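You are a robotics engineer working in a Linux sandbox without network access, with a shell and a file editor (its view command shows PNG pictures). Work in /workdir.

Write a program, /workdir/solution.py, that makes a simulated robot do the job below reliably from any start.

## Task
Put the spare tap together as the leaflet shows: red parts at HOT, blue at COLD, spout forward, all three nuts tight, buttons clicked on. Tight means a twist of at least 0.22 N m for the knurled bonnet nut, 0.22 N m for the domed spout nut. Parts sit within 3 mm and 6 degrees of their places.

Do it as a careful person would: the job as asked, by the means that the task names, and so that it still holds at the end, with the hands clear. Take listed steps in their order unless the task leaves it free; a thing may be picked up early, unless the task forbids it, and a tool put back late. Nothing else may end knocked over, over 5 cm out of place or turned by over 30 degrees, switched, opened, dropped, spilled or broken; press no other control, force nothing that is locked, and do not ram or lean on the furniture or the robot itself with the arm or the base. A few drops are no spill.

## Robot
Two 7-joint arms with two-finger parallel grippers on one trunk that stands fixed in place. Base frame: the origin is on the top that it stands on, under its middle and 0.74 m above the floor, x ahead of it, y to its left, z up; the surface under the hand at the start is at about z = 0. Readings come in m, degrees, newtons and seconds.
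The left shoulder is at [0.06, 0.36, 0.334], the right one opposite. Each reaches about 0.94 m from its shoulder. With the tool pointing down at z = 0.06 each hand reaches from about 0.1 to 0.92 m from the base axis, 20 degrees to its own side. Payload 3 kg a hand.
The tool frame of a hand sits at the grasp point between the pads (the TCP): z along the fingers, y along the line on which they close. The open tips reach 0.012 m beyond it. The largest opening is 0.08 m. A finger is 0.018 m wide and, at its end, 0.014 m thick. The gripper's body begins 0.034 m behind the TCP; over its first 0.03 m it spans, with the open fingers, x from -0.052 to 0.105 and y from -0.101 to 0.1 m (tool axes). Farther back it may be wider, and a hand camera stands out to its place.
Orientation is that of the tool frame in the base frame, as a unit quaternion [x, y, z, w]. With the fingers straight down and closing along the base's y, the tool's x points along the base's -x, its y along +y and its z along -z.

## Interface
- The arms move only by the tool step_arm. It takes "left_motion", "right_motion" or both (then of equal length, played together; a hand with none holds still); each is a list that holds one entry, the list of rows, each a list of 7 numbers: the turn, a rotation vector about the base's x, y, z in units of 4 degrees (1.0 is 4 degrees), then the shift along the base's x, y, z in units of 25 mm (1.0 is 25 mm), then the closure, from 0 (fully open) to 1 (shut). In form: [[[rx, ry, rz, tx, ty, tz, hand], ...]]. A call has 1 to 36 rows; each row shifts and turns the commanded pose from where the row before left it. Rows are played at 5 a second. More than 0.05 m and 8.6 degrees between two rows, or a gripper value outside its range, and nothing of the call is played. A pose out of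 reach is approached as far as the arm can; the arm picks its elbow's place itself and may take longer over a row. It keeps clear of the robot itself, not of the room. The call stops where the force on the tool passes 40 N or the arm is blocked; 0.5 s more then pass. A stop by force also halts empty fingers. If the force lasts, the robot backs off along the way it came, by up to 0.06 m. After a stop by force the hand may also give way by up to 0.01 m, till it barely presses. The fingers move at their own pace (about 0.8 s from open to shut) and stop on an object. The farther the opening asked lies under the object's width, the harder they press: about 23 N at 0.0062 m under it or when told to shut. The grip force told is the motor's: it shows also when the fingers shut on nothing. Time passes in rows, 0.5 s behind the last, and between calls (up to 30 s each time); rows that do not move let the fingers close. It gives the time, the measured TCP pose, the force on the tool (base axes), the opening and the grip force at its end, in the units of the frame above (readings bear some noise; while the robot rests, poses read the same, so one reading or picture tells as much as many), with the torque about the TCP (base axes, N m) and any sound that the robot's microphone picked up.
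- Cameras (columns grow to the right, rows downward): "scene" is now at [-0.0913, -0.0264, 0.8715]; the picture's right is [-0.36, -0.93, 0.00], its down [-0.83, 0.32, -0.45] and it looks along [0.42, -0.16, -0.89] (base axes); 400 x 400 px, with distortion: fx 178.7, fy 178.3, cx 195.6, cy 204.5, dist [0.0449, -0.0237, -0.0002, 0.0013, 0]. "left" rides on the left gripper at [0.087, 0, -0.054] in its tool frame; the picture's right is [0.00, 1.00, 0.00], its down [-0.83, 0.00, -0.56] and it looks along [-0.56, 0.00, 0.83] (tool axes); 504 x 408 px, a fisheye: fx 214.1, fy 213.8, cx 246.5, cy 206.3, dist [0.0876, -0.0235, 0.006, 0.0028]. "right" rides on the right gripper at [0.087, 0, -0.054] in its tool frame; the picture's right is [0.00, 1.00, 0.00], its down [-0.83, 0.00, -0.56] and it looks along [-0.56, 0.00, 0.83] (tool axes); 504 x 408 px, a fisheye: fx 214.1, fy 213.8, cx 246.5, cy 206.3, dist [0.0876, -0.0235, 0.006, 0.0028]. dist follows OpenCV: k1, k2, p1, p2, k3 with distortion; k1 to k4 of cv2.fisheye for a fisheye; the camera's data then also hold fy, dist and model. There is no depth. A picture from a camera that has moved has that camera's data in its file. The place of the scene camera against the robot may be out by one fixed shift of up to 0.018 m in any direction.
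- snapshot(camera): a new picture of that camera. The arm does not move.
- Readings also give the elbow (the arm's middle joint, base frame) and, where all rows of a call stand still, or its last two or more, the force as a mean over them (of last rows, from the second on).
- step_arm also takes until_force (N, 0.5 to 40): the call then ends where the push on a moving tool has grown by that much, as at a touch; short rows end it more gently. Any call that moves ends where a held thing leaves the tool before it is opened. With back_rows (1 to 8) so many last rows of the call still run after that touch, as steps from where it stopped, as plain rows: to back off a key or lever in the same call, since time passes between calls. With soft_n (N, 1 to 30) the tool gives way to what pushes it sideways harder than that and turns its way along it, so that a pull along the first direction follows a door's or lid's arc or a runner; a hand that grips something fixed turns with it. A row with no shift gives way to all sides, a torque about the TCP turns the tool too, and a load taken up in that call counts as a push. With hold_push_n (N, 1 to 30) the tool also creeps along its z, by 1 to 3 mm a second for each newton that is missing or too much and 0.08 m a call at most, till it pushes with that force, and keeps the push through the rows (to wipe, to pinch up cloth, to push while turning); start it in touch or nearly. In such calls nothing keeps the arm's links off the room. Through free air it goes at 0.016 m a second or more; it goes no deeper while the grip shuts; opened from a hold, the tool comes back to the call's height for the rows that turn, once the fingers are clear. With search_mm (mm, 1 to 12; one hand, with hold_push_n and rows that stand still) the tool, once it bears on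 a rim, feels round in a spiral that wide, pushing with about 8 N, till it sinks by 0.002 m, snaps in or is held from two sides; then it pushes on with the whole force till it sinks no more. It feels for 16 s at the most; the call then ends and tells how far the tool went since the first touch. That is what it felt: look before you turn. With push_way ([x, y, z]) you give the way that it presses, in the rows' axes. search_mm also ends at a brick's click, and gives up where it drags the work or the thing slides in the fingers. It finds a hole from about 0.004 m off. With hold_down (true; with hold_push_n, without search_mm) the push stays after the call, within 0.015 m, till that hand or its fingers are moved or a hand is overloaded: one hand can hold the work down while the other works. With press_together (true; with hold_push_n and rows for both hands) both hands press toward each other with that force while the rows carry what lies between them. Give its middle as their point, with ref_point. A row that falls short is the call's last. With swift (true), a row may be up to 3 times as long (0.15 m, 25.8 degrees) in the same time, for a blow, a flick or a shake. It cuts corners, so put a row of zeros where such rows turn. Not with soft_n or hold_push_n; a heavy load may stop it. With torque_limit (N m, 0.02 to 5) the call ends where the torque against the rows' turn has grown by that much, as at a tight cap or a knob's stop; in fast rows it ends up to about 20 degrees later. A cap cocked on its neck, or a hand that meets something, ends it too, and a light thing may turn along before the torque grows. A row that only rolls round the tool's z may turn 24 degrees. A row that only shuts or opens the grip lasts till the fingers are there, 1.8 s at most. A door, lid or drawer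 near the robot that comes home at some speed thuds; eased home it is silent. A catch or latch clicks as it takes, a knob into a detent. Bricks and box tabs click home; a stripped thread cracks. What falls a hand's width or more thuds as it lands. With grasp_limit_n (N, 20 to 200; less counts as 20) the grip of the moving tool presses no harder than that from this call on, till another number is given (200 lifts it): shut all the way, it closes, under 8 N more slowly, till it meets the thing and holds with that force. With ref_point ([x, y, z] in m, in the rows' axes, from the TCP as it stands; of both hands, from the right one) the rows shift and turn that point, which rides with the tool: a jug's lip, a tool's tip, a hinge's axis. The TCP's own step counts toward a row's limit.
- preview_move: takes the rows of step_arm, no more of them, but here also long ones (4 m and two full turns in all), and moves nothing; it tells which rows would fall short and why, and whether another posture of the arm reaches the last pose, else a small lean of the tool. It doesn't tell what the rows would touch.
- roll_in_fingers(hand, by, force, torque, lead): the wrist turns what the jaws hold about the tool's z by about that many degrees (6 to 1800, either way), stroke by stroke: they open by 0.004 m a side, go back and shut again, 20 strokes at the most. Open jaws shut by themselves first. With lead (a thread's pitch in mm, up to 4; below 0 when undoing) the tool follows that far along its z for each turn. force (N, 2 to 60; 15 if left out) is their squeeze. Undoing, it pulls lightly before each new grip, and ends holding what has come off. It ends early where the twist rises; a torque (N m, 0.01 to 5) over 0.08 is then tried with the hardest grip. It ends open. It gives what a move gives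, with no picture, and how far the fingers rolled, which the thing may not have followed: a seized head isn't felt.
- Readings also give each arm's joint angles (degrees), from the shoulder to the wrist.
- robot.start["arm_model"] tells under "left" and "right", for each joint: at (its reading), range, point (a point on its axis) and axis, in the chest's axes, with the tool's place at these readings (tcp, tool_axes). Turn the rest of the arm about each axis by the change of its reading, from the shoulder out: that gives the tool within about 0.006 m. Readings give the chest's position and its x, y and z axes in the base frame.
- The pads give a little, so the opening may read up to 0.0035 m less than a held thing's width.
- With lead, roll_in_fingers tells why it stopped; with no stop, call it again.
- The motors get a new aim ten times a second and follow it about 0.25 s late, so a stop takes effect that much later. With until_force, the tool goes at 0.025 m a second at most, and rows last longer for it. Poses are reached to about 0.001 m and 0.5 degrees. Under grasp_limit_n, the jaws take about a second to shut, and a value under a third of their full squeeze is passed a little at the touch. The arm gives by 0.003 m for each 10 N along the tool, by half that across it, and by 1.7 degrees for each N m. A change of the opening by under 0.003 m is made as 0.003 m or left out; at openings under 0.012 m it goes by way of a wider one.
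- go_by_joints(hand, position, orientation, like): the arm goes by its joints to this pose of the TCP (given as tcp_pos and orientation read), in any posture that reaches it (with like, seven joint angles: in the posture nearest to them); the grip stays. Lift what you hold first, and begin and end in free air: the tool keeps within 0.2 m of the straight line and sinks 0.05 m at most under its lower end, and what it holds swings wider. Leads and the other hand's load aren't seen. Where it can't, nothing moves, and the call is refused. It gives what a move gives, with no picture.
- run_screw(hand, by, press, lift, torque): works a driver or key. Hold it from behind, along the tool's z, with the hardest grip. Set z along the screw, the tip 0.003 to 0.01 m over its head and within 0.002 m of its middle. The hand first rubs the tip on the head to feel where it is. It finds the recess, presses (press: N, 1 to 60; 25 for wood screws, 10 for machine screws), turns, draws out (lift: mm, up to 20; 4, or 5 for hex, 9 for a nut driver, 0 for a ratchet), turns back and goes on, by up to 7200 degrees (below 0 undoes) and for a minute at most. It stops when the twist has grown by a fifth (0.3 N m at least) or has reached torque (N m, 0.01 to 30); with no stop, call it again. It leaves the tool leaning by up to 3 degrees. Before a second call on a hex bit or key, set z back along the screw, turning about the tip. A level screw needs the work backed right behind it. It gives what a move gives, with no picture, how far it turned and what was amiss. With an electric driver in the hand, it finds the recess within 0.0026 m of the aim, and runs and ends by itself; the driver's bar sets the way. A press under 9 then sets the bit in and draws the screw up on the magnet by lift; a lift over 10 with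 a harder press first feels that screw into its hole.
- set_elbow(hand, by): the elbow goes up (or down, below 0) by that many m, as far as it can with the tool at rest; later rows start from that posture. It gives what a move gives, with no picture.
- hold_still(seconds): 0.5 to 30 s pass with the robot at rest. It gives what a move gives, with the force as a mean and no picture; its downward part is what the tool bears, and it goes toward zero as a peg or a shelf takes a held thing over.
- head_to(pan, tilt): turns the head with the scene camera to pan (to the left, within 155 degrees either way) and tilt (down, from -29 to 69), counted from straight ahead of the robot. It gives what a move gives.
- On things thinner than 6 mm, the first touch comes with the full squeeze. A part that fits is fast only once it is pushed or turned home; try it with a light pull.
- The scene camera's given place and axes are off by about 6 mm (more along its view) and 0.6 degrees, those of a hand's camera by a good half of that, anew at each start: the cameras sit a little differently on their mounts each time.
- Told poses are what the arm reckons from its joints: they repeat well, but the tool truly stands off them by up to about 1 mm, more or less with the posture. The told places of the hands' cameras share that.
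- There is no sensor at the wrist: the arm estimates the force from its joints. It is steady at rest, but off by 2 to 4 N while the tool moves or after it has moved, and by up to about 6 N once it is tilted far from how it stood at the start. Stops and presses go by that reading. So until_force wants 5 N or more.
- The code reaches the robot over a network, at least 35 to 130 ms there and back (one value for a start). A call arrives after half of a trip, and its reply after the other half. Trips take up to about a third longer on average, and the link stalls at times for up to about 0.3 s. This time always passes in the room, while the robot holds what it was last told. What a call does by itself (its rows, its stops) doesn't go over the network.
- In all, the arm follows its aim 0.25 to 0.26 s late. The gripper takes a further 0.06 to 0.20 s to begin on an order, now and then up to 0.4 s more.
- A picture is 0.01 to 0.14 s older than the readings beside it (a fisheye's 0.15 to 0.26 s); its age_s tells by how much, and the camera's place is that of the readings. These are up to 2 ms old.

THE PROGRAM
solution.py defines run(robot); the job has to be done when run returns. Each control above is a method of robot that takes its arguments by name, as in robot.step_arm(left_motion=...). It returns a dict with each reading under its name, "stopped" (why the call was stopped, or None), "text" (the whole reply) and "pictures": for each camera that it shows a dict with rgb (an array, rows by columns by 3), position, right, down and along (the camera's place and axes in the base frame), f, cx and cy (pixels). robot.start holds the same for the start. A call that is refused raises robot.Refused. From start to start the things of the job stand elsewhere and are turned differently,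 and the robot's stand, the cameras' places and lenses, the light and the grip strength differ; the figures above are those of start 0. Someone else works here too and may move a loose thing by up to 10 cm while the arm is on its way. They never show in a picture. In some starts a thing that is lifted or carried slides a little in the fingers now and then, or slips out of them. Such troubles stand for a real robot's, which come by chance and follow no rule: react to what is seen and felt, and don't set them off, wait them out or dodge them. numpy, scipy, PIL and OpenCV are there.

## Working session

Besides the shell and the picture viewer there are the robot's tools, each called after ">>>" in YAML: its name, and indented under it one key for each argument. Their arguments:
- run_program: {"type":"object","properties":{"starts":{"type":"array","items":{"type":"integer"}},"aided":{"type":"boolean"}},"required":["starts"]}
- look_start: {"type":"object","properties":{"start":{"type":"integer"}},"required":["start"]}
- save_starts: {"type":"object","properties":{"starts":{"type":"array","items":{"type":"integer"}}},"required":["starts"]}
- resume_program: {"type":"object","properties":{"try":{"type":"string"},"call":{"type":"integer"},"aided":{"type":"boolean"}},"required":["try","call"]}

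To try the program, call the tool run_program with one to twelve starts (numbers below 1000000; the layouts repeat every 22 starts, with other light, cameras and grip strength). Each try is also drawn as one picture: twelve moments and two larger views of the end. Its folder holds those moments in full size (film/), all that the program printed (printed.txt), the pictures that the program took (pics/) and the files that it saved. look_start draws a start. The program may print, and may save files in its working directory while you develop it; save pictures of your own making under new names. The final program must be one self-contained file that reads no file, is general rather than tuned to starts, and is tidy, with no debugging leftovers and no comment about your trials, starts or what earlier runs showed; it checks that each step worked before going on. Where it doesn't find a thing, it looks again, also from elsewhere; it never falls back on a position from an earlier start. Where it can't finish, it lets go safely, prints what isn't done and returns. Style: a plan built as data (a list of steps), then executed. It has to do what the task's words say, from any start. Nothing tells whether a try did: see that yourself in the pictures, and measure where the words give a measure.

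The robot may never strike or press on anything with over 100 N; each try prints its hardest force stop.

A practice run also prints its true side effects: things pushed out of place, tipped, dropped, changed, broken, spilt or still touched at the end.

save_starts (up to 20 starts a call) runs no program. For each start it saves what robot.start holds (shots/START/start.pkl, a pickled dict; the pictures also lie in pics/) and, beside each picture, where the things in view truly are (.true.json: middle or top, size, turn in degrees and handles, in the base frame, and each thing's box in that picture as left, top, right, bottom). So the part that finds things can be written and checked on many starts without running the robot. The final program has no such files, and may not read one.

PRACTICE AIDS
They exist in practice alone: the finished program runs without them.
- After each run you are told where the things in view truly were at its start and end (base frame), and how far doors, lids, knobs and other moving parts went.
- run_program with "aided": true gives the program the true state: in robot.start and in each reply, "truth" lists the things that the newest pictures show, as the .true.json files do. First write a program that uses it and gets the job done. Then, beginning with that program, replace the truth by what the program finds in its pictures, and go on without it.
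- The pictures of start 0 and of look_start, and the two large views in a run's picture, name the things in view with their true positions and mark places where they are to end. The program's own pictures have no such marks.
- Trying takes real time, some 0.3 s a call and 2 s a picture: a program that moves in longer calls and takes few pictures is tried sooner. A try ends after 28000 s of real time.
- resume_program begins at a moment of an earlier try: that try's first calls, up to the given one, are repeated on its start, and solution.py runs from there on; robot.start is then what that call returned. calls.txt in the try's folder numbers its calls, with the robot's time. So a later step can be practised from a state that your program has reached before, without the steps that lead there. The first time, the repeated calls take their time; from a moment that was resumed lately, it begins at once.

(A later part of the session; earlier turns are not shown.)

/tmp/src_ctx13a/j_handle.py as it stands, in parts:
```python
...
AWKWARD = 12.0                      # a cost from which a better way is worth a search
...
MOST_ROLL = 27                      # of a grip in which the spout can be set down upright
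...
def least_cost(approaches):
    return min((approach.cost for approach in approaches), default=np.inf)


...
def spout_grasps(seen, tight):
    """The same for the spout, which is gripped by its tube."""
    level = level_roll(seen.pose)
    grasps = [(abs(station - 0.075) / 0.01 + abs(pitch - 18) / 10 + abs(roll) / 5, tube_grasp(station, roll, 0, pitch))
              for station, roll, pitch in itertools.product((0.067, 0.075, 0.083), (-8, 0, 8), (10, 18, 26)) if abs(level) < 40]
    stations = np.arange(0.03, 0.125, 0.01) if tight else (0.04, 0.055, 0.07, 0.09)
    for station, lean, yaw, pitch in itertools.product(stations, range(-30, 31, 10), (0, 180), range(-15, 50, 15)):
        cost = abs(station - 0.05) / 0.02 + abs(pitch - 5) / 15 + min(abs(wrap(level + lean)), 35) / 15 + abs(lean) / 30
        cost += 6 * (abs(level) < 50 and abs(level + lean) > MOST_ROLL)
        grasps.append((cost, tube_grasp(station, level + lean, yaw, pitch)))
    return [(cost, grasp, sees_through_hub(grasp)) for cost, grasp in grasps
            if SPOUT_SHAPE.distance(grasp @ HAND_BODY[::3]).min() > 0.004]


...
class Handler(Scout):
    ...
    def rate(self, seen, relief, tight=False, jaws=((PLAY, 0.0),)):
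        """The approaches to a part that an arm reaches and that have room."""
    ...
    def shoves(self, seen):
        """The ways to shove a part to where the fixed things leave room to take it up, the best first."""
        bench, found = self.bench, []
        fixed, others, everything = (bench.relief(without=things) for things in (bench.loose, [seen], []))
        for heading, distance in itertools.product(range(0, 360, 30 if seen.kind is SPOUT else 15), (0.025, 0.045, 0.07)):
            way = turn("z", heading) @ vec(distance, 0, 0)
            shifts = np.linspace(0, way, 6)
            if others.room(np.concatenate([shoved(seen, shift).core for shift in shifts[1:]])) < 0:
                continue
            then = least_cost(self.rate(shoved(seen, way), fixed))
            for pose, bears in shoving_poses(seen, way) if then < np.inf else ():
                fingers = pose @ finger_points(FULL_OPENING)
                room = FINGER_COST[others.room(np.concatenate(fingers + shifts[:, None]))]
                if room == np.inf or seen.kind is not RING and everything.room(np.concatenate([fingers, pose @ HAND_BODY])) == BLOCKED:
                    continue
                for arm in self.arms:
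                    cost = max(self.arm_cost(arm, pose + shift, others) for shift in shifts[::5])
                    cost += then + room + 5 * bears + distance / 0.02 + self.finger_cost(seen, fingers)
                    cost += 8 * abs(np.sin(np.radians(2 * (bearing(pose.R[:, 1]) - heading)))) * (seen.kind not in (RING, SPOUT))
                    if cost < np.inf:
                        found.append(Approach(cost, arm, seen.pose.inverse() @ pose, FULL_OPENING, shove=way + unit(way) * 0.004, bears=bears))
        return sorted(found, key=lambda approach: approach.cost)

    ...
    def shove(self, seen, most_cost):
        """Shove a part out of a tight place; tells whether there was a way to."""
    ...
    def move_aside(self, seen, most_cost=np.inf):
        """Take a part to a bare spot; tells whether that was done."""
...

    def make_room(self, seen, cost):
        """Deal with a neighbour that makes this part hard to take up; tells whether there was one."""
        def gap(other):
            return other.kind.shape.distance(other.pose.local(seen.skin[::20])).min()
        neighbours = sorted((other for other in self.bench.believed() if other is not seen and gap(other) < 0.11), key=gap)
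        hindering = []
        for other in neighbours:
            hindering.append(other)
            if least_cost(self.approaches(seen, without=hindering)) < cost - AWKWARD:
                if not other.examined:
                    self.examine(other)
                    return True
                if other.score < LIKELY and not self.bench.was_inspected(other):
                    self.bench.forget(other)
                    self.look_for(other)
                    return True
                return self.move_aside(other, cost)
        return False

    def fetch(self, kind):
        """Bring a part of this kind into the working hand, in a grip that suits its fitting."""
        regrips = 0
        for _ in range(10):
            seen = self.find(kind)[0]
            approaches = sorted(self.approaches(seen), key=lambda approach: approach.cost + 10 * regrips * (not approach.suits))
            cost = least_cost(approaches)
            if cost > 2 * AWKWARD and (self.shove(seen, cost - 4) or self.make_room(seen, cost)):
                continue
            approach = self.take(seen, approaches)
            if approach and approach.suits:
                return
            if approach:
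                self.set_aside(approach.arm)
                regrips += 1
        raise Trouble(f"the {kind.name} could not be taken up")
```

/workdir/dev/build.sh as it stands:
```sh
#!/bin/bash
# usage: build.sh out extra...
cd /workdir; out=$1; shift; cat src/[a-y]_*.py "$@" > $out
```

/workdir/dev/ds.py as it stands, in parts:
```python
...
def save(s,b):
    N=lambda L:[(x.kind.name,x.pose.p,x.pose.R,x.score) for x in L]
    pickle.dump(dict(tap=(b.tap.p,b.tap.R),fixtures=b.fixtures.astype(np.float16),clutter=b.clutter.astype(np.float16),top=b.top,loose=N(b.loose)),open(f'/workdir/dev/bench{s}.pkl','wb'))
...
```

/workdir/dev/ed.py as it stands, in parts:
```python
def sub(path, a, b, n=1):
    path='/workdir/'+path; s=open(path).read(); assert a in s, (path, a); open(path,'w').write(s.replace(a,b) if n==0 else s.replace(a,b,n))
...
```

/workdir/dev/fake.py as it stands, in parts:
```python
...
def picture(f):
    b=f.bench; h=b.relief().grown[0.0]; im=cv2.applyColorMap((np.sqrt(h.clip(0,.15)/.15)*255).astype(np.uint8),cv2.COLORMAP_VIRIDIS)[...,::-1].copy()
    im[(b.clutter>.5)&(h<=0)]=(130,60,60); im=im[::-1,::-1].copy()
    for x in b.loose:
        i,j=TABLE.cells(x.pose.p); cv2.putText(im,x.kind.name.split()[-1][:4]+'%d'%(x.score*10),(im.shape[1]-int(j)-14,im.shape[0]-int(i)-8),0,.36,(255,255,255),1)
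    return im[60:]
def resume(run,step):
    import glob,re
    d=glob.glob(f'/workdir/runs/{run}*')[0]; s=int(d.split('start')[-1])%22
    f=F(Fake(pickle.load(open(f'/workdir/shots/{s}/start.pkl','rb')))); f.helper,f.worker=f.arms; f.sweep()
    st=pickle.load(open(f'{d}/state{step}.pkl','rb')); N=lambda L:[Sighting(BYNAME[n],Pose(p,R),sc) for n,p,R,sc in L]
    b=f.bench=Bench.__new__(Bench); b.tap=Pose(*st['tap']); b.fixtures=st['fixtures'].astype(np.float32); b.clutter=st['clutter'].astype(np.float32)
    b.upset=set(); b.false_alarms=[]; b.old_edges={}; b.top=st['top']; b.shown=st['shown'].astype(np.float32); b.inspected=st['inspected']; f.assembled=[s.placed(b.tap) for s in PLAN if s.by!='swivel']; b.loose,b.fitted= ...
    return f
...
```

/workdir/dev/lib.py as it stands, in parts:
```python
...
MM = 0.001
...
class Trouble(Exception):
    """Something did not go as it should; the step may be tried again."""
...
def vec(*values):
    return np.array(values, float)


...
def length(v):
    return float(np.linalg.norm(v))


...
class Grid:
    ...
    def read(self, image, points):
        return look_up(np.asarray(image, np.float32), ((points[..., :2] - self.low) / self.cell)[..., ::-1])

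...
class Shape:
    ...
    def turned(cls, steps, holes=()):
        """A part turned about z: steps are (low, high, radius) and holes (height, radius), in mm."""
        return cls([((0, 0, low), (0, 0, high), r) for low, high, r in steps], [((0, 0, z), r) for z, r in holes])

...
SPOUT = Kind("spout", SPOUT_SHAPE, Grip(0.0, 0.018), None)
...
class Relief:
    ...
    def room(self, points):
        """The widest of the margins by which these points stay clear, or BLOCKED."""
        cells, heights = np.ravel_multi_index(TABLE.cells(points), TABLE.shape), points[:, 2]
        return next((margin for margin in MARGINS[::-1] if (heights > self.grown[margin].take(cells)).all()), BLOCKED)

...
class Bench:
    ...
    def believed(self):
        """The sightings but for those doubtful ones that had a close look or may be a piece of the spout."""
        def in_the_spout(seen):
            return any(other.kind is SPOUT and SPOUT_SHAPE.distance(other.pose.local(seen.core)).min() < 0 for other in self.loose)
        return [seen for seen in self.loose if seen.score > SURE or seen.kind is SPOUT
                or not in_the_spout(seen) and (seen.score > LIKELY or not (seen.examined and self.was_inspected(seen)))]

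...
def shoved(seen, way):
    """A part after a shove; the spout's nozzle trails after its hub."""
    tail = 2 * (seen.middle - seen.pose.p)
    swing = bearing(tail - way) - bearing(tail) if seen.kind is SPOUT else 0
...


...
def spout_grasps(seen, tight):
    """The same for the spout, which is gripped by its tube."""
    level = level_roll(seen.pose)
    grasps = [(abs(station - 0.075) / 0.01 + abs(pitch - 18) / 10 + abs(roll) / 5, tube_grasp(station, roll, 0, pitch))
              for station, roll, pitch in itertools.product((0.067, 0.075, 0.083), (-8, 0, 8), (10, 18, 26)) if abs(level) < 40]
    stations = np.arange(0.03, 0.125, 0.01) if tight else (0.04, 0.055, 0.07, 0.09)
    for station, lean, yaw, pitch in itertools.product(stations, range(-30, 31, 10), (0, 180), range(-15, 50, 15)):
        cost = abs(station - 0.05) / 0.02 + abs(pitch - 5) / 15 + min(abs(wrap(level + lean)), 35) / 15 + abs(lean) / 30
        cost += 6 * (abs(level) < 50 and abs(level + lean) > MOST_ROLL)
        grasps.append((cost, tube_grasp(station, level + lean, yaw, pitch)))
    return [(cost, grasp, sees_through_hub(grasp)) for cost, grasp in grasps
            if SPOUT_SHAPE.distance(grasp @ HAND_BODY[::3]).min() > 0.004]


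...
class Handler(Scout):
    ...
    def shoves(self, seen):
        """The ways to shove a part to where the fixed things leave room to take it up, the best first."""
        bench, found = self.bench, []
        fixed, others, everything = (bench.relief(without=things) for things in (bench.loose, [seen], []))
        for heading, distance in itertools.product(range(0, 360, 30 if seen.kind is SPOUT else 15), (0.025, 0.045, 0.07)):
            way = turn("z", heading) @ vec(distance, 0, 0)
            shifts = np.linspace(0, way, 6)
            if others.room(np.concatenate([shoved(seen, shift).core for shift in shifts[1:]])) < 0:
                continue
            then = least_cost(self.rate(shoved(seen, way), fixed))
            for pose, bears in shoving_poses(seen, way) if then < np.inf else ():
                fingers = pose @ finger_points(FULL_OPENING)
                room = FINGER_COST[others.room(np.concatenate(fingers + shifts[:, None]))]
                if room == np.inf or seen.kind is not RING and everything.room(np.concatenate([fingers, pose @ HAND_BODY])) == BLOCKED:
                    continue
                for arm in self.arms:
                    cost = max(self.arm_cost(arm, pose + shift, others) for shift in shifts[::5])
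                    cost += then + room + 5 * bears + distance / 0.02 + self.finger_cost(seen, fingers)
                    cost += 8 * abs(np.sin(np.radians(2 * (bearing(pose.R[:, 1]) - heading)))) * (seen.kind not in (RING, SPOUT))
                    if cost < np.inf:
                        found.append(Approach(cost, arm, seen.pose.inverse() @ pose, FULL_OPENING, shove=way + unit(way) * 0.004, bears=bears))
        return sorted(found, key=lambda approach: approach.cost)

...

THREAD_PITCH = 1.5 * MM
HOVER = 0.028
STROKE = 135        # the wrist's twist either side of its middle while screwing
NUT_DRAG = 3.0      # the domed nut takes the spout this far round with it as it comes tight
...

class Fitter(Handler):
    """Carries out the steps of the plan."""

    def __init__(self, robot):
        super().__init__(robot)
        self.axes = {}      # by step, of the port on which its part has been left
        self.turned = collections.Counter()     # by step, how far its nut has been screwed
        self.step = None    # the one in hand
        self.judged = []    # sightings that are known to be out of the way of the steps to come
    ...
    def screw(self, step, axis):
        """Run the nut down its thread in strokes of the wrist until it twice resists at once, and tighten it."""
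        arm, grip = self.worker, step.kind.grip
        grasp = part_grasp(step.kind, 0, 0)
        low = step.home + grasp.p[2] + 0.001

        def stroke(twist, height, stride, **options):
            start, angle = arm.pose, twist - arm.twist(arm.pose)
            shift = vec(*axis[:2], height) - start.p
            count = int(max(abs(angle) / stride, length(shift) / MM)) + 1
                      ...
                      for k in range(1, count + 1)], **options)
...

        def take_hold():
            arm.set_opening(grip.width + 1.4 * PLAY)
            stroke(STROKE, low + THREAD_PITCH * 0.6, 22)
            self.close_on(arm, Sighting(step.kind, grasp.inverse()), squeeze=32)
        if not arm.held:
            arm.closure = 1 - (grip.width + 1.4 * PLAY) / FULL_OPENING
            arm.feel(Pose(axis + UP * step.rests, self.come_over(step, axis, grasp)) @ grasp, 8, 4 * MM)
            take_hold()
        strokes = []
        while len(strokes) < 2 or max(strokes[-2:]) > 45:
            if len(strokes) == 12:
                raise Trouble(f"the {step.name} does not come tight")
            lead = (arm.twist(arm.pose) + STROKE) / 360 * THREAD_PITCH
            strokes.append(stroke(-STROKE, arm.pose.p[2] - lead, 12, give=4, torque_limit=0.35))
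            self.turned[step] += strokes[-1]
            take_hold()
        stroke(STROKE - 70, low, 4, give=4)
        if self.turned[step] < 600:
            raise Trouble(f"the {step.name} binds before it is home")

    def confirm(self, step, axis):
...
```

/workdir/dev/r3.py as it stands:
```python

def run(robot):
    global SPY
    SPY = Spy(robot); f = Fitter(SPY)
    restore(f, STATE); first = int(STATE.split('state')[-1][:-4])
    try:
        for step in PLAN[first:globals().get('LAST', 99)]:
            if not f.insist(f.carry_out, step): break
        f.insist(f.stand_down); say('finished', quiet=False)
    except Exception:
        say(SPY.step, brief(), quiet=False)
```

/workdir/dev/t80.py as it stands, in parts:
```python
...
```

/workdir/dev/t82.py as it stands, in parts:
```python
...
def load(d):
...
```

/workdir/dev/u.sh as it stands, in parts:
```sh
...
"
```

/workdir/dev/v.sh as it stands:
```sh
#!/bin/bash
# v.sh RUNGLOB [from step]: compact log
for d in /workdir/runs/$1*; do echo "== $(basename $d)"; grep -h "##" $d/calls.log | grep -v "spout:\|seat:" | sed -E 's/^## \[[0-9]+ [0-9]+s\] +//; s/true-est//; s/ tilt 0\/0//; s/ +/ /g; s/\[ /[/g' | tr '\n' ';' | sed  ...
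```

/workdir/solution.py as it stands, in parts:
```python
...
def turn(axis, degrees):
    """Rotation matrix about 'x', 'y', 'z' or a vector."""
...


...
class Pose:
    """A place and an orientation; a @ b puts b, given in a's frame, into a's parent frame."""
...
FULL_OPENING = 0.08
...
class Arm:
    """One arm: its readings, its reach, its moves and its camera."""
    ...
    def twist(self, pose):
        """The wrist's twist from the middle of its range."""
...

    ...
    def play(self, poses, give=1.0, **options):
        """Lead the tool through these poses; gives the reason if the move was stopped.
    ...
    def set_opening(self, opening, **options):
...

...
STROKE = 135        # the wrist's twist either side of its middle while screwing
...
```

```bash
cd /workdir/dev; export OMP_NUM_THREADS=1; cat > t83.py <<'E'
from t82load import load
for d in ('051_start76','050_start38','051_start72'):
    S=load('/workdir/runs/'+d)
    print(d,[(c['n'],c['tag'][:8],t['yaw'],t['tilt'],round(t['centre'][2]*1000)) for c in S if c['step'] in (15,16) for t in c['truth'] if 'domed' in t['name']])
E
sed -n 1,7p t82.py > t82load.py; python t83.py; grep -n "STEP 15 " -A100 ../runs/051_start76/calls.log | grep -v "snapshot\|preview" | tail -32 | cut -c1-170 | grep "gf2\|##"
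```

```text
051_start76 [(879, 'look_clo', 135.0, 0, 13), (882, 'look_clo', 135.0, 0, 13), (891, 'carry_ou', 135.0, 0, 53), (897, 'sight_po', -122.0, 0, 164), (900, 'sight_po', -122.0, 0, 145), (943, 'confirm', -132.0, 0, 109), (947, 'sight_fi', -132.0, 0, 109), (953, 'sight_fi', -132.0, 0, 109)]
050_start38 [(772, 'look_clo', 9.0, 0, 13), (779, 'scan', 9.0, 0, 13), (783, 'scan', 9.0, 0, 13), (787, 'scan', 9.0, 0, 13), (791, 'look_clo', 9.0, 0, 13), (800, 'carry_ou', 9.0, 0, 53), (806, 'sight_po', -177.0, 0, 164), (809, 'sight_po', -177.0, 0, 144), (858, 'confirm', 1.0, 0, 109), (862, 'sight_fi', 1.0, 0, 109), (868, 'sight_fi', 1.0, 0, 109)]
051_start72 [(920, 'look_clo', -43.0, 0, 13), (923, 'look_clo', -43.0, 0, 13), (943, 'scan', -50.0, 0, 13), (948, 'scan', -50.0, 0, 13), (952, 'scan', -50.0, 0, 13), (956, 'examine', -50.0, 0, 13), (960, 'examine', -50.0, 0, 13), (966, 'examine', -50.0, 0, 13), (970, 'examine', -50.0, 0, 13), (974, 'examine', -50.0, 0, 13), (980, 'look_clo', -50.0, 0, 13), (983, 'look_clo', -50.0, 0, 13), (992, 'carry_ou', -50.0, 0, 53), (998, 'sight_po', 43.0, 0, 164), (1001, 'sight_po', 43.0, 0, 145), (1044, 'confirm', 30.0, 0, 109), (1048, 'sight_fi', 30.0, 0, 109), (1052, 'sight_fi', 30.0, 0, 109)]
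971-925 1400 screw r 1 rz0 dz0.0 c1.00 {'grasp_limit_n': 32} [ 439.7 -200.   115.5] F [ 3.3 -2.6 -0.2] Tz0.11 op36.6 gf27  
972-926 1402 screw r 2 rz0 dz0.0 c1.00  [ 439.7 -200.   115.5] F [ 2.8 -2.9  0.2] Tz0.09 op36.6 gf26  
973-927 1402 screw r 23 rz-270 dz-1.1 c1.00 {'torque_limit': 0.35} [ 439.9 -199.9  115.5] F [ 1.1 -1.5 -1.2] Tz-0.11 op36.8 gf26 ['stopped in row 3 (right hand): the torq
977-931 1407 screw r 1 rz0 dz0.0 c1.00 {'grasp_limit_n': 32} [ 439.7 -200.1  114.2] F [ 2.1 -1.  -0.8] Tz-0.03 op37.5 gf26  
978-932 1408 screw r 2 rz0 dz0.0 c1.00  [ 439.7 -200.1  114.2] F [ 2.4 -1.6 -0.7] Tz0.06 op37.5 gf27  
979-933 1409 screw r 23 rz-270 dz-1.1 c1.00 {'torque_limit': 0.35} [ 439.8 -200.   113.8] F [ 1.  -3.  -1.6] Tz0.18 op36.6 gf24 ['stopped in row 4 (right hand): the torqu
983-937 1413 screw r 1 rz0 dz0.0 c1.00 {'grasp_limit_n': 32} [ 439.7 -200.   114.2] F [ 0.8 -2.3 -1.2] Tz0.24 op37.5 gf27  
984-938 1414 screw r 2 rz0 dz0.0 c1.00  [ 439.7 -200.   114.1] F [ 0.8 -2.1 -1.2] Tz0.18 op37.5 gf27  
985-939 1418 screw r 18 rz-70 dz-0.9 c1.00  [ 439.6 -199.8  114.1] F [ 1.2 -2.  -0.5] Tz0.26 op37.5 gf27  
986-## [939 1418s]   turned 1111
991-## [943 1422s]   done true-est [0.5 0.1 0. ] tilt 0/0
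992-## [943 1422s] STEP 16 spout facing forward
1001-## [953 1432s]   spout z56.6 true-est [-0.  -1.5  1.1] tilt 0/1 yaw -92.0/268
1003-## [955 1439s] end
```

```bash
cd /workdir; for d in runs/05[01]*; do echo -n "${d:5}: "; python - $d <<'E'
import sys,re
L=[l for l in open(sys.argv[1]+'/calls.log').read().split('\n') if ' Tz' in l]
T=lambda l:float(re.search(r'Tz(-?[\d.]+)',l).group(1))
print(' | '.join('%.2f>%.2f>%.2f gf%s'%(T(L[i-1]),T(l),T(L[i+1]),re.search(r'gf(\d+)',l).group(1)) for i,l in enumerate(L) if re.search(r'screw r 1[78] rz-(69|70|71) ',l)))
E
done
```

```text
050_start27: -0.07>0.30>-0.01 gf25 | 0.02>0.28>-0.01 gf25 | 0.09>0.41>0.09 gf25
050_start34: 0.00>0.10>-0.03 gf29 | 0.10>0.04>0.07 gf29 | -0.07>0.28>0.21 gf29
050_start38: -0.07>0.20>0.08 gf30 | -0.06>0.49>-0.02 gf30 | 0.15>0.35>0.25 gf30
050_start39: 0.10>0.29>0.02 gf25 | 0.02>0.32>0.12 gf24 | 0.05>0.36>0.05 gf26
050_start41: -0.05>0.13>-0.05 gf22 | 0.04>0.28>0.12 gf26
050_start57: 
051_start67: 0.01>0.42>0.01 gf31 | -0.16>0.01>-0.23 gf30 | -0.09>0.23>-0.23 gf30
051_start72: 0.18>0.42>0.11 gf19 | 0.18>0.36>0.21 gf20 | 0.15>0.25>0.16 gf21
051_start76: 0.06>0.49>0.16 gf27 | -0.01>0.60>0.11 gf27 | 0.18>0.26>0.10 gf27
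051_start77: 0.06>0.40>0.03 gf28 | -0.05>0.36>0.04 gf28 | -0.18>0.27>-0.07 gf29
051_start79: -0.06>0.31>-0.08 gf31 | 0.01>0.22>0.00 gf30
051_start81: -0.03>-0.17>-0.06 gf27 | -0.11>-0.16>-0.08 gf27 | 0.05>0.24>-0.09 gf31
```

```bash
cd /workdir; cat dev/res.sh; cat dev/r2.py 2>/dev/null | head -30; grep -n "" runs/051_start76/calls.txt | sed -n '938,943p' | cut -c1-200
```

```text
#!/bin/bash
# res.sh RUN STEP [runner]: build a resuming solution with the state embedded
cd /workdir; python - "$@" <<'P'
import sys,pickle,zlib,base64,glob,os
d=glob.glob(f'/workdir/runs/{sys.argv[1]}*')[0]; raw=open(f'{d}/state{sys.argv[2]}.pkl','rb').read()
open('/tmp/st.py','w').write(f"\nimport base64\nSTATE='state{sys.argv[2]}.pkl'\nopen(STATE,'wb').write(zlib.decompress(base64.b64decode({base64.b64encode(zlib.compress(raw))!r})))\n")
print(os.path.basename(d),'call',pickle.loads(raw)['n'])
P
dev/build.sh solution.py dev/log.py /tmp/st.py ${3:-dev/r3.py}

_lower = Fitter.lower
def lower(self, step, axis, R):
    if step.kind is not SPOUT: return _lower(self, step, axis, R)
    arm = self.worker; SPY.tag = 'spout'
    for h in (.109, .097, .080, .062):
        arm.feel(Pose(axis + UP * h, R) @ arm.held.pose.inverse(), 6, 2 * MM); arm.look()
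Fitter.lower = lower
def run(robot):
    global SPY
    SPY = Spy(robot); f = Fitter(SPY)
    try:
        f.survey(); f.assembled = [s.placed(f.bench.tap) for s in PLAN]
        for step in PLAN[10:13]:
            for k in range(2):
                try:
                    f.carry_out(step); break
                except Trouble:
                    say(SPY.step, brief(), quiet=False); f.recover()
        f.go(f.worker, f.worker.parking); say('finished', quiet=False)
    except Exception:
        say(SPY.step, brief(), quiet=False)
938:938 1413.8 s step_arm
939:939 1418.0 s step_arm
940:940 1419.0 s step_arm
941:941 1420.7 s step_arm
942:942 1421.5 s step_arm
943:943 1421.6 s snapshot
```

```bash
cd /workdir; cat > dev/x20.py <<'E'
def run(robot):
    arm = Arm(robot, 'right'); arm.closure = 1 - 0.052 / FULL_OPENING
    def yaw():
        r = robot.snapshot(camera='right'); T = [t for t in r['truth'] if 'domed' in t['name'] or 'spout' in t['name']]
        return [(t['name'][:6], t['yaw']) for t in T]
    def spin(angle, stride, **o):
        s = arm.pose; n = int(abs(angle) / stride) + 1
        return arm.play([Pose(s.p, turn('z', angle * k / n) @ s.R) for k in range(1, n + 1)], **o)
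    print('start', yaw())
    for angle, stride, sq, lim in ((70, 4, 32, None), (70, 4, 32, None), (140, 4, 32, None), (140, 12, 32, None), (140, 12, 32, .35), (70, 4, 32, None), (70, 2, 32, None), (140, 20, 32, None)):
        spin(STROKE - arm.twist(arm.pose), 22)
        arm.play([arm.pose]); arm.set_opening(0, grasp_limit_n=sq); arm.play([arm.pose] * 2, give=4); y0 = yaw()
        st = spin(-angle, stride, give=4, **({'torque_limit': lim} if lim else {})); y1 = yaw()
        arm.set_opening(0.052); arm.play([arm.pose] * 2)
        print(angle, stride, lim, st and st[:18], y0, y1, yaw())
E
dev/build.sh solution.py dev/x20.py
```

```text
(no output)
```

>>> resume_program:
  try: "051_start76"
  call: 940
  aided: true

```text
start 76: the program ran to its end; ended at 1509 s after 81 calls; force stops 1, the hardest at 40 N; side effects: none; picture: runs/052_start76/film.png
truly, at the start (base frame, m): rubber valve seat middle [0.445, -0.006, 0.006], turned 133.0 degrees; red cartridge middle [0.291, -0.215, 0.03], turned 122.0 degrees; acrylic knob middle [0.326, -0.052, 0.016], turned -61.0 degrees; rubber valve seat middle [0.291, -0.324, 0.006], turned 58.0 degrees; blue cartridge middle [0.311, 0.168, 0.03], turned 94.0 degrees; acrylic knob middle [0.215, -0.216, 0.016], turned 112.0 degrees; spray diverter middle [0.47, 0.108, 0.017], turned 38.0 degrees; nylon bearing ring middle [0.195, -0.377, 0.004], turned 180.0 degrees; nylon bearing ring middle [0.223, -0.299, 0.004], turned 22.0 degrees; swivel spout middle [0.344, -0.344, 0.016], turned -97.0 degrees; knurled bonnet nut middle [0.059, -0.124, 0.008], turned 117.0 degrees; red index button middle [0.332, -0.148, 0.005], turned 145.0 degrees; knurled bonnet nut middle [0.272, 0.08, 0.008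], turned 20.0 degrees; blue index button middle [0.342, -0.276, 0.005], turned -83.0 degrees; domed spout nut middle [0.362, 0.057, 0.013], turned 135.0 degrees; tap leaflet middle [0.632, -0.236, 0.133], turned -89.0 degrees
truly, at the end (base frame, m): rubber valve seat middle [0.44, -0.099, 0.042], turned 110.0 degrees; red cartridge middle [0.441, -0.098, 0.078], turned 148.0 degrees; acrylic knob middle [0.441, -0.302, 0.086], turned -107.0 degrees; rubber valve seat middle [0.44, -0.302, 0.042], turned 66.0 degrees; blue cartridge middle [0.441, -0.302, 0.078], turned 37.0 degrees; acrylic knob middle [0.44, -0.098, 0.086], turned 105.0 degrees; spray diverter middle [0.44, -0.2, 0.097], turned 11.0 degrees; nylon bearing ring middle [0.441, -0.2, 0.092], turned -142.0 degrees; nylon bearing ring middle [0.44, -0.2, 0.054], turned 54.0 degrees; swivel spout middle [0.36, -0.198, 0.094], turned -92.0 degrees; knurled bonnet nut middle [0.44, -0.098, 0.06], turned -134.0 degrees; red index button middle [0.441, -0.098, 0.107], turned 178.0 degrees; knurled bonnet nut middle [0.44, -0.302, 0.06], turned 48.0 degrees; blue index button middle [0.441, -0.302, 0.107], turned -59.0 degrees; domed spout nut middle [0.44, -0.2, 0.109], turned -136.0 degrees; tap leaflet middle [0.632, -0.236, 0.133], turned -89.0 degrees
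start [('swivel', -92.0), ('domed ', -132.0)]
70 4 None None [('swivel', -92.0), ('domed ', -132.0)] [('swivel', -92.0), ('domed ', -132.0)] [('swivel', -92.0), ('domed ', -132.0)]
70 4 None None [('swivel', -92.0), ('domed ', -132.0)] [('swivel', -92.0), ('domed ', -133.0)] [('swivel', -92.0), ('domed ', -133.0)]
140 4 None None [('swivel', -92.0), ('domed ', -133.0)] [('swivel', -92.0), ('domed ', -133.0)] [('swivel', -92.0), ('domed ', -133.0)]
140 12 None None [('swivel', -92.0), ('domed ', -133.0)] [('swivel', -92.0), ('domed ', -134.0)] [('swivel', -92.0), ('domed ', -134.0)]
140 12 0.35 stopped in row 4 ( [('swivel', -92.0), ('domed ', -134.0)] [('swivel', -92.0), ('domed ', -134.0)] [('swivel', -92.0), ('domed ', -134.0)]
70 4 None None [('swivel', -92.0), ('domed ', -134.0)] [('swivel', -92.0), ('domed ', -134.0)] [('swivel', -92.0), ('domed ', -134.0)]
70 2 None None [('swivel', -92.0), ('domed ', -134.0)] [('swivel', -92.0), ('domed ', -135.0)] [('swivel', -92.0), ('domed ', -135.0)]
140 20 None stopped in row 8 ( [('swivel', -92.0), ('domed ', -135.0)] [('swivel', -92.0), ('domed ', -136.0)] [('swivel', -92.0), ('domed ', -136.0)]
```

```bash
cd /workdir; PYTHONPATH=dev python - <<'E'
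from ed import *
sub('src/k_fit.py','''        strokes = []
        while len(strokes) < 2 or max(strokes[-2:]) > 45:
            if len(strokes) == 12:
''','''        strokes = []
        while not came_tight(strokes, self.turned[step]):
            if len(strokes) == 12:
''')
sub('src/k_fit.py','''        stroke(STROKE - 70, low, 4, give=4)
        if self.turned[step] < 600:
            raise Trouble(f"the {step.name} binds before it is home")
''','''        stroke(STROKE - 70, low, 4, give=4)
''')
sub('src/k_fit.py','''Run the nut down its thread in strokes of the wrist until it twice resists at once, and tighten it.''','''Run the nut down its thread in strokes of the wrist until it resists, and tighten it till the pads slip.''')
sub('src/k_fit.py','''class Fitter(Handler):''','''def came_tight(strokes, turned):
    """Whether a nut is at the end of its thread, by the last strokes' angles and by how far it was turned in all.

    It then stops two strokes in a row at once; a weak grip may slip instead, and is stopped only now and then.
    """
    at_once = len(strokes) > 1 and max(strokes[-2:]) < 45
    now_and_then = sum(angle < 1.7 * STROKE for angle in strokes[1:][-4:]) > 1
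    return at_once and turned > THREAD_TURN or now_and_then and turned > THREAD_TURN + 500


class Fitter(Handler):''')
sub('src/k_fit.py','''THREAD_PITCH = 1.5 * MM
''','''THREAD_PITCH = 1.5 * MM
THREAD_TURN = 1000  # at least, from where a nut takes to where it is home
''')
sub('src/j_handle.py','''    stations = np.arange(0.03, 0.125, 0.01) if tight''','''    stations = np.arange(0.03, 0.145, 0.01) if tight''')
sub('src/j_handle.py','''            if others.room(np.concatenate([shoved(seen, shift).core for shift in shifts[1:]])) < 0:
''','''            if others.room(np.concatenate(leading + shifts[1:, None])) < 0:
''')
sub('src/j_handle.py','''        for heading, distance in itertools.product(range(0, 360, 30 if''','''        leading = seen.core
        if seen.kind is SPOUT:
            leading = leading[np.linalg.norm(leading - seen.pose.p, axis=1) < 0.04]
        for heading, distance in itertools.product(range(0, 360, 30 if''')
E
dev/build.sh dev/lib.py; cd dev; export OMP_NUM_THREADS=1 OPENBLAS_NUM_THREADS=1; python t80.py; cat > t84.py <<'E'
from fake import *
from t82load import load
f=resume('051_start77',3); b=f.bench
S=load('/workdir/runs/051_start77'); P=[]
for c in S:
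    for t in c['truth']:
        if c['step']==3 and 'blue cart' in t['name'] and t['tilt']>50 and (not P or length(vec(*t['centre'])-P[-1]['centre'])>.004): P.append(t)
print([(x.kind.name,(x.pose.p*1000).round(),round(x.score,2)) for x in b.believed()])
for t in P: print(t['centre'],t['yaw'],{k:v for k,v in t.items() if k not in('centre','yaw','name','box','size')})
from PIL import Image
Image.fromarray(picture(f)).save('/tmp/a.png')
E
python t84.py; grep -n "close blue cart" ../runs/051_start77/calls.log | cut -c1-150; cat ../src/d_tumbled.py | head -30
```

```text
[ 0.25 -0.32  0.01] [[-0.14  0.99 -0.03]
 [-0.96 -0.15 -0.24]
 [-0.24 -0.01  0.97]] 0.5043463546998481
17
right 23 [ 224. -479.   31.] pol [-36.02   0.2    0.03  36.22  19.01 -62.31] spare 0.024 hover [ 4. -3. 40.] True True
left 23 [ 241. -368.   23.] pol [-76.03   0.75   0.02 -25.5  -10.34 -20.35] spare 0.065 hover [ 0. -0. 40.] True True
right 33 [ 224. -479.   31.] pol [-35.79   0.2    0.03  19.    19.98 -65.55] spare 0.001 hover [ 20. -15.  40.] True True
left 34 [ 241. -369.   24.] pol [-76.05   0.75   0.02 -20.01   3.95 -23.  ] spare 0.023 hover [ 0. -0. 40.] True True
right 51 [ 223. -479.   31.] pol [-36.11   0.2    0.03  44.1    5.89 -53.27] spare 0.003 hover [ 28. -21.  40.] False True
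right 57 [ 225. -479.   31.] pol [-35.92   0.2    0.03  29.9   32.95 -71.34] spare 0.062 hover [ 0. -0. 40.] True True
1193 8.220410585403442 [('right', 15, array([24., 42.,  0.])), ('right', 15, array([24., 42.,  0.])), ('right', 15, array([24., 42.,  0.])), ('right', 15, array([24., 42.,  0.])), ('right', 15, array([24., 42.,  0.]))]
[('diverter', array([239.,  61.,   0.]), 0.24), ('blue button', array([428., 157.,   0.]), 0.23), ('bearing ring', array([ 364., -511.,    0.]), 0.93), ('bearing ring', array([ 190., -464.,    0.]), 0.96), ('red button', array([ 270., -496.,    0.]), 0.87), ('rubber seat', array([ 535., -694.,    0.]), 0.24), ('bonnet nut', array([202., -81.,   0.]), 0.95), ('knob', array([ 194., -568.,    0.]), 0.38), ('knob', array([ 326., -306.,    0.]), 0.55), ('knob', array([ 356., -561.,   22.]), 0.54), ('knob', array([537., -95.,   0.]), 0.9), ('bonnet nut', array([ 279., -146.,    0.]), 0.94), ('domed nut', array([425.,  14.,   0.]), 0.9), ('diverter', array([241., 110.,   0.]), 0.37), ('rubber seat', array([428.,  70.,   0.]), 0.31), ('spout', array([298., -60.,   3.]), 0.86), ('blue button', array([ 294., -553.,    0.]), 0.85), ('blue cartridge', array([ 310., -196.,   15.]), 0.84), ('diverter', array([ 390., -225.,    0.]), 0.89), ('rubber seat', array([ 204., -105.,    0.]), 0.26)]
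[0.283, -0.188, 0.009] -90.0 {'tilt': 100, 'foot_top_z': [-0.012, 0.031]}
[0.224, -0.176, 0.01] -39.0 {'tilt': 100, 'foot_top_z': [-0.01, 0.03]}
[0.255, -0.124, 0.009] -53.0 {'tilt': 100, 'foot_top_z': [-0.01, 0.028]}
[0.277, -0.115, 0.009] -42.0 {'tilt': 100, 'foot_top_z': [-0.01, 0.028]}
[0.283, -0.117, 0.009] -52.0 {'tilt': 100, 'foot_top_z': [-0.01, 0.028]}
[0.263, -0.1, 0.01] 163.0 {'tilt': 100, 'foot_top_z': [-0.012, 0.031]}
[0.24, -0.093, 0.009] 149.0 {'tilt': 100, 'foot_top_z': [-0.01, 0.028]}
[0.24, -0.093, 0.049] 150.0 {'tilt': 99, 'foot_top_z': [0.031, 0.068]}
586:## [620 968s]   close blue cartridge [ 131.5 -187.8] left lean15 0.95 moved [ 2.1 -1.1] true-est [-1.6  0.9  0. ] tilt 0/0
657:## [696 1096s]   close blue cartridge [ 310.7 -195.6] left lean0 0.71 moved [ 1.1 -0.2] true-est [-0.1  0.7 -0.3] tilt 100/100
710:## [757 1222s]   close blue cartridge [ 243.2 -154.6] left lean15 0.70 moved [ 1.2 -1.4] true-est [-0.7  2.   0.7] tilt 100/100
765:## [819 1340s]   close blue cartridge [ 279.5 -106.6] right lean0 0.77 moved [ 0.  -0.1] true-est [-0.3 -0.4 -0.3] tilt 100/100
809:## [869 1433s]   close blue cartridge [297.4 -93.8] right lean0 0.71 moved [0.3 0.1] true-est [ 0.  -0.3 -0.3] tilt 100/100
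863:## [929 1535s]   close blue cartridge [306.9 -99.6] right lean15 0.66 moved [-0.5 -0.2] true-est [ 0.6 -0.  -0.3] tilt 100/100
909:## [981 1630s]   close blue cartridge [274.9 -73.7] right lean15 0.77 moved [ 0.1 -0.1] true-est [0.6 0.6 0.7] tilt 100/100
958:## [1037 1735s]   close blue cartridge [235.7 -64.3] left lean21 0.52 moved [ 0.1 -0.4] true-est [-0.7  0.8 -0.3] tilt 100/100
1011:## [1094 1838s]   close blue cartridge [ 348.5 -124.3] right lean0 0.93 moved [-0.1  0.1] true-est [0.6 0.2 0. ] tilt 0/0
# ---------------------------------------------------------------- parts that may have tumbled

KNOB_BORE = Shape.turned([(0, 0.1, 4.7)])


def edginess(views, grid, foot):
    """From 0 to 1, how sharply the colour changes just over this level."""
    return fuse(views, grid, foot + 0.008, lambda layer: [np.hypot(*layer.edge)], screened=not foot)[0]


def outlined(views, kind, pose, shifts=((0, 0, 0),)):
    ways = (None, 7), (kind.look.tone, kind.look.contrast)
    return np.mean([silhouette(views, kind.shape, pose, tone, contrast, shifts) for tone, contrast in ways], axis=0)


def sight_among(views, kind, poses, reach):
    """The best of these poses, moved onto the part's outline; also gives the share of that which edges draw."""
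    shifts = level_shifts(reach, 1.5 * MM)
    scores = np.array([outlined(views, kind, pose, shifts) for pose in poses])
    best, shift = np.unravel_index(scores.argmax(), scores.shape)
    pose, share = fit_pose(views, kind.shape, poses[best] + shifts[shift], [0.003, 0.003, 0.001, FIXED, FIXED, 0.1],
                           (2.5, 1.5, 1.5), creases=False)
    score = float(outlined(views, kind, pose)[0] * ramp(share, 0.05, kind.look.crisp))
    return Sighting(kind, pose + UP * (poses[best].p[2] - pose.p[2]), score, fallen=bool(pose.R[2, 2] < 0.9)), share


def sight_at_rest(views, kind, place, reach=0.014, step=15):
    """A part near this place, in the attitude whose outline fits best; one that stands is given as upright."""
    def attitudes(tilt):
        return [settled(kind, turn("z", yaw) @ turn("y", tilt)) + place for yaw in range(0, 360 if tilt % 180 else 1, step)]
```

View /tmp/a.png

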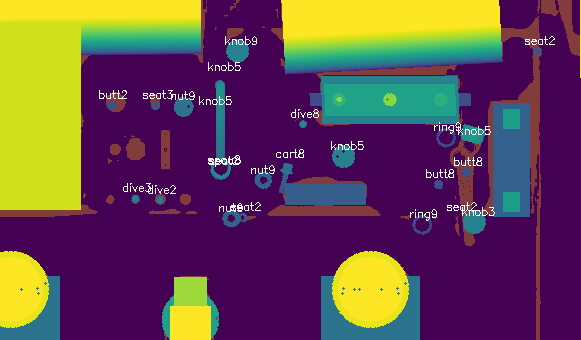

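```bash
cd /workdir; PYTHONPATH=dev python - <<'E'
from ed import *
sub('src/j_handle.py','''            then = least_cost(self.rate(shoved(seen, way), fixed))
''','''            then = least_cost(self.rate(shoved(seen, way), others))
            if then > AWKWARD:
                then = min(then, AWKWARD + least_cost(self.rate(shoved(seen, way), fixed)))
''')
sub('src/j_handle.py','"""The ways to shove a part to where the fixed things leave room to take it up, the best first."""','"""The ways to shove a part to where there is room to take it up, or room can be made; the best first."""')
sub('src/j_handle.py','''    def make_room(self, seen, cost):
        """Deal with a neighbour that makes this part hard to take up; tells whether there was one."""''','''    def make_room(self, seen, cost, most_cost):
        """Deal with a neighbour that makes this part costly to take up; tells whether there was one."""''')
sub('src/j_handle.py','''return self.move_aside(other, cost)''','''return self.move_aside(other, most_cost)''')
sub('src/j_handle.py','''            if cost > 2 * AWKWARD and (self.shove(seen, cost - 4) or self.make_room(seen, cost)):
''','''            if cost > 2 * AWKWARD and (self.make_room(seen, cost, AWKWARD) or self.shove(seen, cost - 4)
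                                       or self.make_room(seen, cost, cost)):
''')
sub('src/j_handle.py','''        cost += 6 * (abs(level) < 50 and abs(level + lean) > MOST_ROLL)
''','''        cost += 6 * (abs(level) < 50 and abs(level + lean) > MOST_ROLL) + 8 * (station > 0.125)
''')
E
dev/res.sh 051_start79 12; cat dev/r3.py
```

```text
051_start79 call 969

def run(robot):
    global SPY
    SPY = Spy(robot); f = Fitter(SPY)
    restore(f, STATE); first = int(STATE.split('state')[-1][:-4])
    try:
        for step in PLAN[first:globals().get('LAST', 99)]:
            if not f.insist(f.carry_out, step): break
        f.insist(f.stand_down); say('finished', quiet=False)
    except Exception:
        say(SPY.step, brief(), quiet=False)
```

>>> resume_program:
  try: "051_start79"
  call: 969
  aided: true

```text
start 79: the program ran to its end; ended at 1856 s after 307 calls; force stops 1, the hardest at 40 N; side effects: none; picture: runs/053_start79/film.png
truly, at the start (base frame, m): rubber valve seat middle [0.469, 0.042, 0.006], turned 37.0 degrees; red cartridge middle [0.146, -0.22, 0.03], turned -28.0 degrees; acrylic knob middle [0.392, 0.036, 0.016], turned -90.0 degrees; rubber valve seat middle [0.142, -0.267, 0.006], turned -132.0 degrees; blue cartridge middle [0.169, 0.026, 0.03], turned 51.0 degrees; acrylic knob middle [0.234, 0.074, 0.016], turned 110.0 degrees; spray diverter middle [0.341, -0.022, 0.017], turned -141.0 degrees; nylon bearing ring middle [0.139, -0.039, 0.004], turned -77.0 degrees; nylon bearing ring middle [0.203, -0.208, 0.004], turned 71.0 degrees; swivel spout middle [0.233, -0.406, 0.027], turned -9.0 degrees; knurled bonnet nut middle [0.115, 0.086, 0.008], turned -7.0 degrees; red index button middle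 [0.337, -0.299, 0.005], turned -4.0 degrees; knurled bonnet nut middle [0.309, 0.042, 0.008], turned -34.0 degrees; blue index button middle [0.379, -0.284, 0.005], turned 66.0 degrees; domed spout nut middle [0.505, 0.097, 0.013], turned 119.0 degrees; spout rest middle [0.288, -0.432, 0.023], turned -92.0 degrees
truly, at the end (base frame, m): red cartridge middle [0.44, -0.098, 0.078], turned 1.0 degrees; acrylic knob middle [0.44, -0.098, 0.086], turned -108.0 degrees; blue cartridge middle [0.44, -0.302, 0.078], turned -26.0 degrees; acrylic knob middle [0.44, -0.302, 0.086], turned 54.0 degrees; spray diverter middle [0.441, -0.2, 0.097], turned -166.0 degrees; nylon bearing ring middle [0.44, -0.2, 0.054], turned 22.0 degrees; swivel spout middle [0.36, -0.2, 0.094], turned -90.0 degrees; knurled bonnet nut middle [0.44, -0.098, 0.06], turned -10.0 degrees; red index button middle [0.44, -0.098, 0.107], turned 29.0 degrees; knurled bonnet nut middle [0.44, -0.302, 0.06], turned -3.0 degrees; blue index button middle [0.44, -0.302, 0.107], turned 102.0 degrees; domed spout nut middle [0.44, -0.2, 0.109], turned -146.0 degrees; can opener shell middle [0.31, 0.558, 0.054], turned -90.0 degrees; iron foot weight middle [0.45, 0.55, 0.016], turned 0.0 degrees; spout rest middle [0.287, -0.414, 0.023], turned -100.0 degrees
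Trouble: the hand met something over the spout.
Trouble: the hand met something over the spout.
Trouble: the right hand finds no bare spot for the spout.
[307 1856s] finished
```

```bash
cd /workdir; dev/u.sh 053_start79 | cut -c1-1200 | head -5; grep -v "snapshot\|preview\|rz0 dz0.0" runs/053_start79/calls.log | sed -n 8,60p | cut -c1-200 | grep -v " scan \|set_elbow"
```

```text
== 053_start79

12 spout on the post;close spout [247 -320] right lean41 0.74 [-2. -0.4 1.9] tilt 13/13 yaw -9.0/-9;TROUBLE the hand met something over the spout @fetch>take>come_down;
12 spout on the post;close spout [247 -320] right lean35 0.52 [-0.8 -0.6 1.7] tilt 13/15 yaw -7.0/-7;c14 SHOVE unsuited;scan [253 -354 22];close spout [266 -287] right lean30 0.63 [-1. -0.3 -0.8] tilt 10/10 yaw -17/-16;TROUBLE the hand met something over the spout @fetch>take>come_down;
12 spout on the post;close spout [265 -286] right lean31 0.68 [-0.7 -0.2 -0.5] tilt 10/10 yaw -17/-16;c14 unsuited;passed left station 99 roll -173;TROUBLE the right hand finds no bare spot for the spout @ carry_out>fetch>set_aside;passed right station 40 roll -3;scan [424 116 22];set aside spout [424 38 2.2];
12 1388  r 18 rz34 dz258.5 c0.73  [ 239.8 -671.9  360. ] F [-0.4 -0.4  1.1] Tz-0.15 op22.0 gf0  
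## [14 1389s] STEP 12 spout on the post
16 1415 come_down r 36 rz127 dz-227.2 c0.00  [ 206.6 -309.2  132.4] F [ 0.2 -2.6 -0.1] Tz-0.02 op79.8 gf0  
17 1415 come_down r 3 rz0 dz-50.0 c0.00  [ 206.3 -309.8  129.5] F [ 0.  -0.9  1. ] Tz-0.03 op79.8 gf0  
19 1420 come_down r 21 rz-45 dz-46.0 c0.00  [ 269.3 -367.5   83.7] F [-1.  -1.8  2.9] Tz-0.11 op79.8 gf0  
## [21 1421s]   close spout [ 247.3 -320.6] right lean35 0.52 moved [-0.2  0.7] true-est [-0.8 -0.6  1.7] tilt 13/15 yaw -7.0/-7
22 1422 come_down r 2 rz1 dz3.4 c0.00  [ 272.3 -367.5   87.8] F [1.  0.  1.3] Tz-0.23 op79.8 gf0  
23 1425 come_down r 11 rz0 dz-40.0 c0.00 {'until_force': 8} [ 267.  -367.9   48.1] F [-0.1 -2.1  0.2] Tz-0.03 op79.8 gf0  
## [23 1425s]   c14 SHOVE unsuited
26 1430 carry_out r 6 rz0 dz50.0 c0.00  [ 290.1 -326.6   98.1] F [-1.8  0.4  0.7] Tz-0.20 op79.8 gf0  
40 1451 come_down r 21 rz-59 dz216.8 c0.00  [ 240.  -671.3  360.4] F [-0.8 -2.2  0.7] Tz0.03 op79.8 gf0  
43 1458 come_down r 32 rz131 dz-295.3 c0.65  [ 265.8 -354.6   64.2] F [ 1.3  0.  -2.2] Tz0.02 op27.5 gf0  
45 1460 look_closely r 5 rz0 dz20.0 c0.65  [ 235.5 -296.5   84. ] F [ 0.9 -0.7  1.2] Tz-0.18 op27.5 gf0  
48 1462 look_closely r 5 rz0 dz-20.0 c0.65  [ 265.4 -355.1   64.3] F [ 0.2 -0.9  0.4] Tz-0.03 op27.5 gf0  
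## [50 1463s]   close spout [ 266.  -287.3] right lean30 0.63 moved [-0.2  0.6] true-est [-1.  -0.3 -0.8] tilt 10/10 yaw -17.0/-16
51 1464 come_down r 2 rz0 dz0.8 c0.65  [ 260.7 -354.1   64.9] F [ 1.4 -2.7 -0.4] Tz-0.21 op27.5 gf0  
52 1466 come_down r 11 rz-0 dz-40.0 c0.65 {'until_force': 8} [ 248.7 -354.7   33.4] F [-0.8 -1.4  2. ] Tz-0.05 op27.5 gf0 ['stopped in row 10 (right hand): the force on the tool change'] 
## [52 1466s] TROUBLE the hand met something over the spout @ carry_out>fetch>take>come_down
55 1470  r 6 rz0 dz50.0 c0.65  [ 262.8 -353.3   83.2] F [ 0.2 -2.5 -1.6] Tz-0.33 op27.5 gf0  
57 1477  r 32 rz-131 dz276.8 c0.65  [ 240.3 -672.7  359.9] F [ 0.4 -1.3  0.4] Tz-0.10 op27.5 gf0  
## [57 1477s] STEP 12 spout on the post
59 1488 come_down r 32 rz131 dz-296.8 c0.65  [ 260.1 -340.5   64.1] F [ 0.6 -2.2  1.4] Tz-0.12 op27.5 gf0  
61 1490 look_closely r 4 rz0 dz20.0 c0.65  [ 235.8 -298.4   84. ] F [ 0.6 -1.8  0.8] Tz-0.06 op27.5 gf0  
64 1492 look_closely r 4 rz-0 dz-20.8 c0.65  [ 260.  -339.6   62.7] F [ 0.6 -2.  -0.8] Tz-0.10 op27.5 gf0  
## [66 1492s]   close spout [ 265.8 -286.7] right lean31 0.68 moved [-0.2 -0.1] true-est [-0.7 -0.2 -0.5] tilt 10/10 yaw -17.0/-16
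67 1494 come_down r 2 rz-0 dz-0.2 c0.65  [ 260.  -339.6   62.6] F [ 1.4 -3.2 -0.4] Tz-0.25 op27.5 gf0  
68 1497 come_down r 11 rz0 dz-40.0 c0.65 {'until_force': 8} [ 250.9 -340.7   23.6] F [-0.6 -2.6 -0.9] Tz-0.10 op27.5 gf0 ['stopped in row 11 (right hand): the force on the tool change'] 
## [68 1497s]   c14  unsuited
72 1500 take r 2 rz0 dz4.0 c1.00  [ 250.7 -340.4   27.3] F [ 1.3 -1.2 -2.4] Tz-0.31 op17.7 gf31  
73 1502 take r 5 rz0 dz35.2 c1.00  [ 260.2 -339.5   62.9] F [ 0.1 -3.2 -2.1] Tz-0.35 op17.7 gf31  
## [75 1502s]    held true-est [-0.4 -0.1 -0.7] tilt 10/10 yaw -17.0/-16 op17.7
78 1513 hand_over r 36 rz74 dz224.9 c1.00  [457.9 -55.7 286.6] F [ 1.5 -0.1 -2.3] Tz0.31 op17.7 gf31  
79 1515 hand_over r 6 rz6 dz14.3 c1.00  [464.6  -4.1 300.6] F [ 1.5 -1.7 -3. ] Tz0.38 op17.7 gf31  
83 1525 hand_over l 34 rz-67 dz-25.2 c0.40  [524.8 128.4 334.5] F [-1.1 -3.1  0.8] Tz0.07 op48.0 gf0  
84 1526 hand_over l 4 rz0 dz-17.5 c0.40  [524.7  60.6 316.2] F [-1.5 -4.2  1.5] Tz0.04 op48.0 gf0  
85 1529 hand_over l 12 rz0 dz-15.7 c0.40 {'until_force': 8} [525.    2.3 301.5] F [-1.5 -3.7  0. ] Tz0.12 op48.0 gf0  
91 1536 hand_over r 6 rz0 dz32.2 c0.40  [ 431.6 -126.5  333.4] F [ 2.8 -0.9 -2.5] Tz0.43 op47.8 gf0  
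## [91 1536s]   passed left station 99.0 roll -173
## [93 1537s]    held true-est [ 0.2  0.5 -1.3] tilt 98/98 yaw -89.0/108 op17.3
## [93 1537s] TROUBLE the right hand finds no bare spot for the spout @ carry_out>fetch>set_aside
97 1547 hand_over r 36 rz-115 dz17.4 c0.40  [ 401.8 -542.8  351.8] F [-0.6  1.1 -1.2] Tz0.06 op47.8 gf0  
98 1552 hand_over r 21 rz-77 dz9.2 c0.40  [ 239.9 -672.   361. ] F [ 0.2 -0.1  0.6] Tz-0.03 op47.8 gf0  
103 1557 hand_over l 5 rz25 dz-1.0 c1.00  [520.8  13.7 299.9] F [-0.9 -2.8 -1.1] Tz0.15 op17.3 gf31  
```

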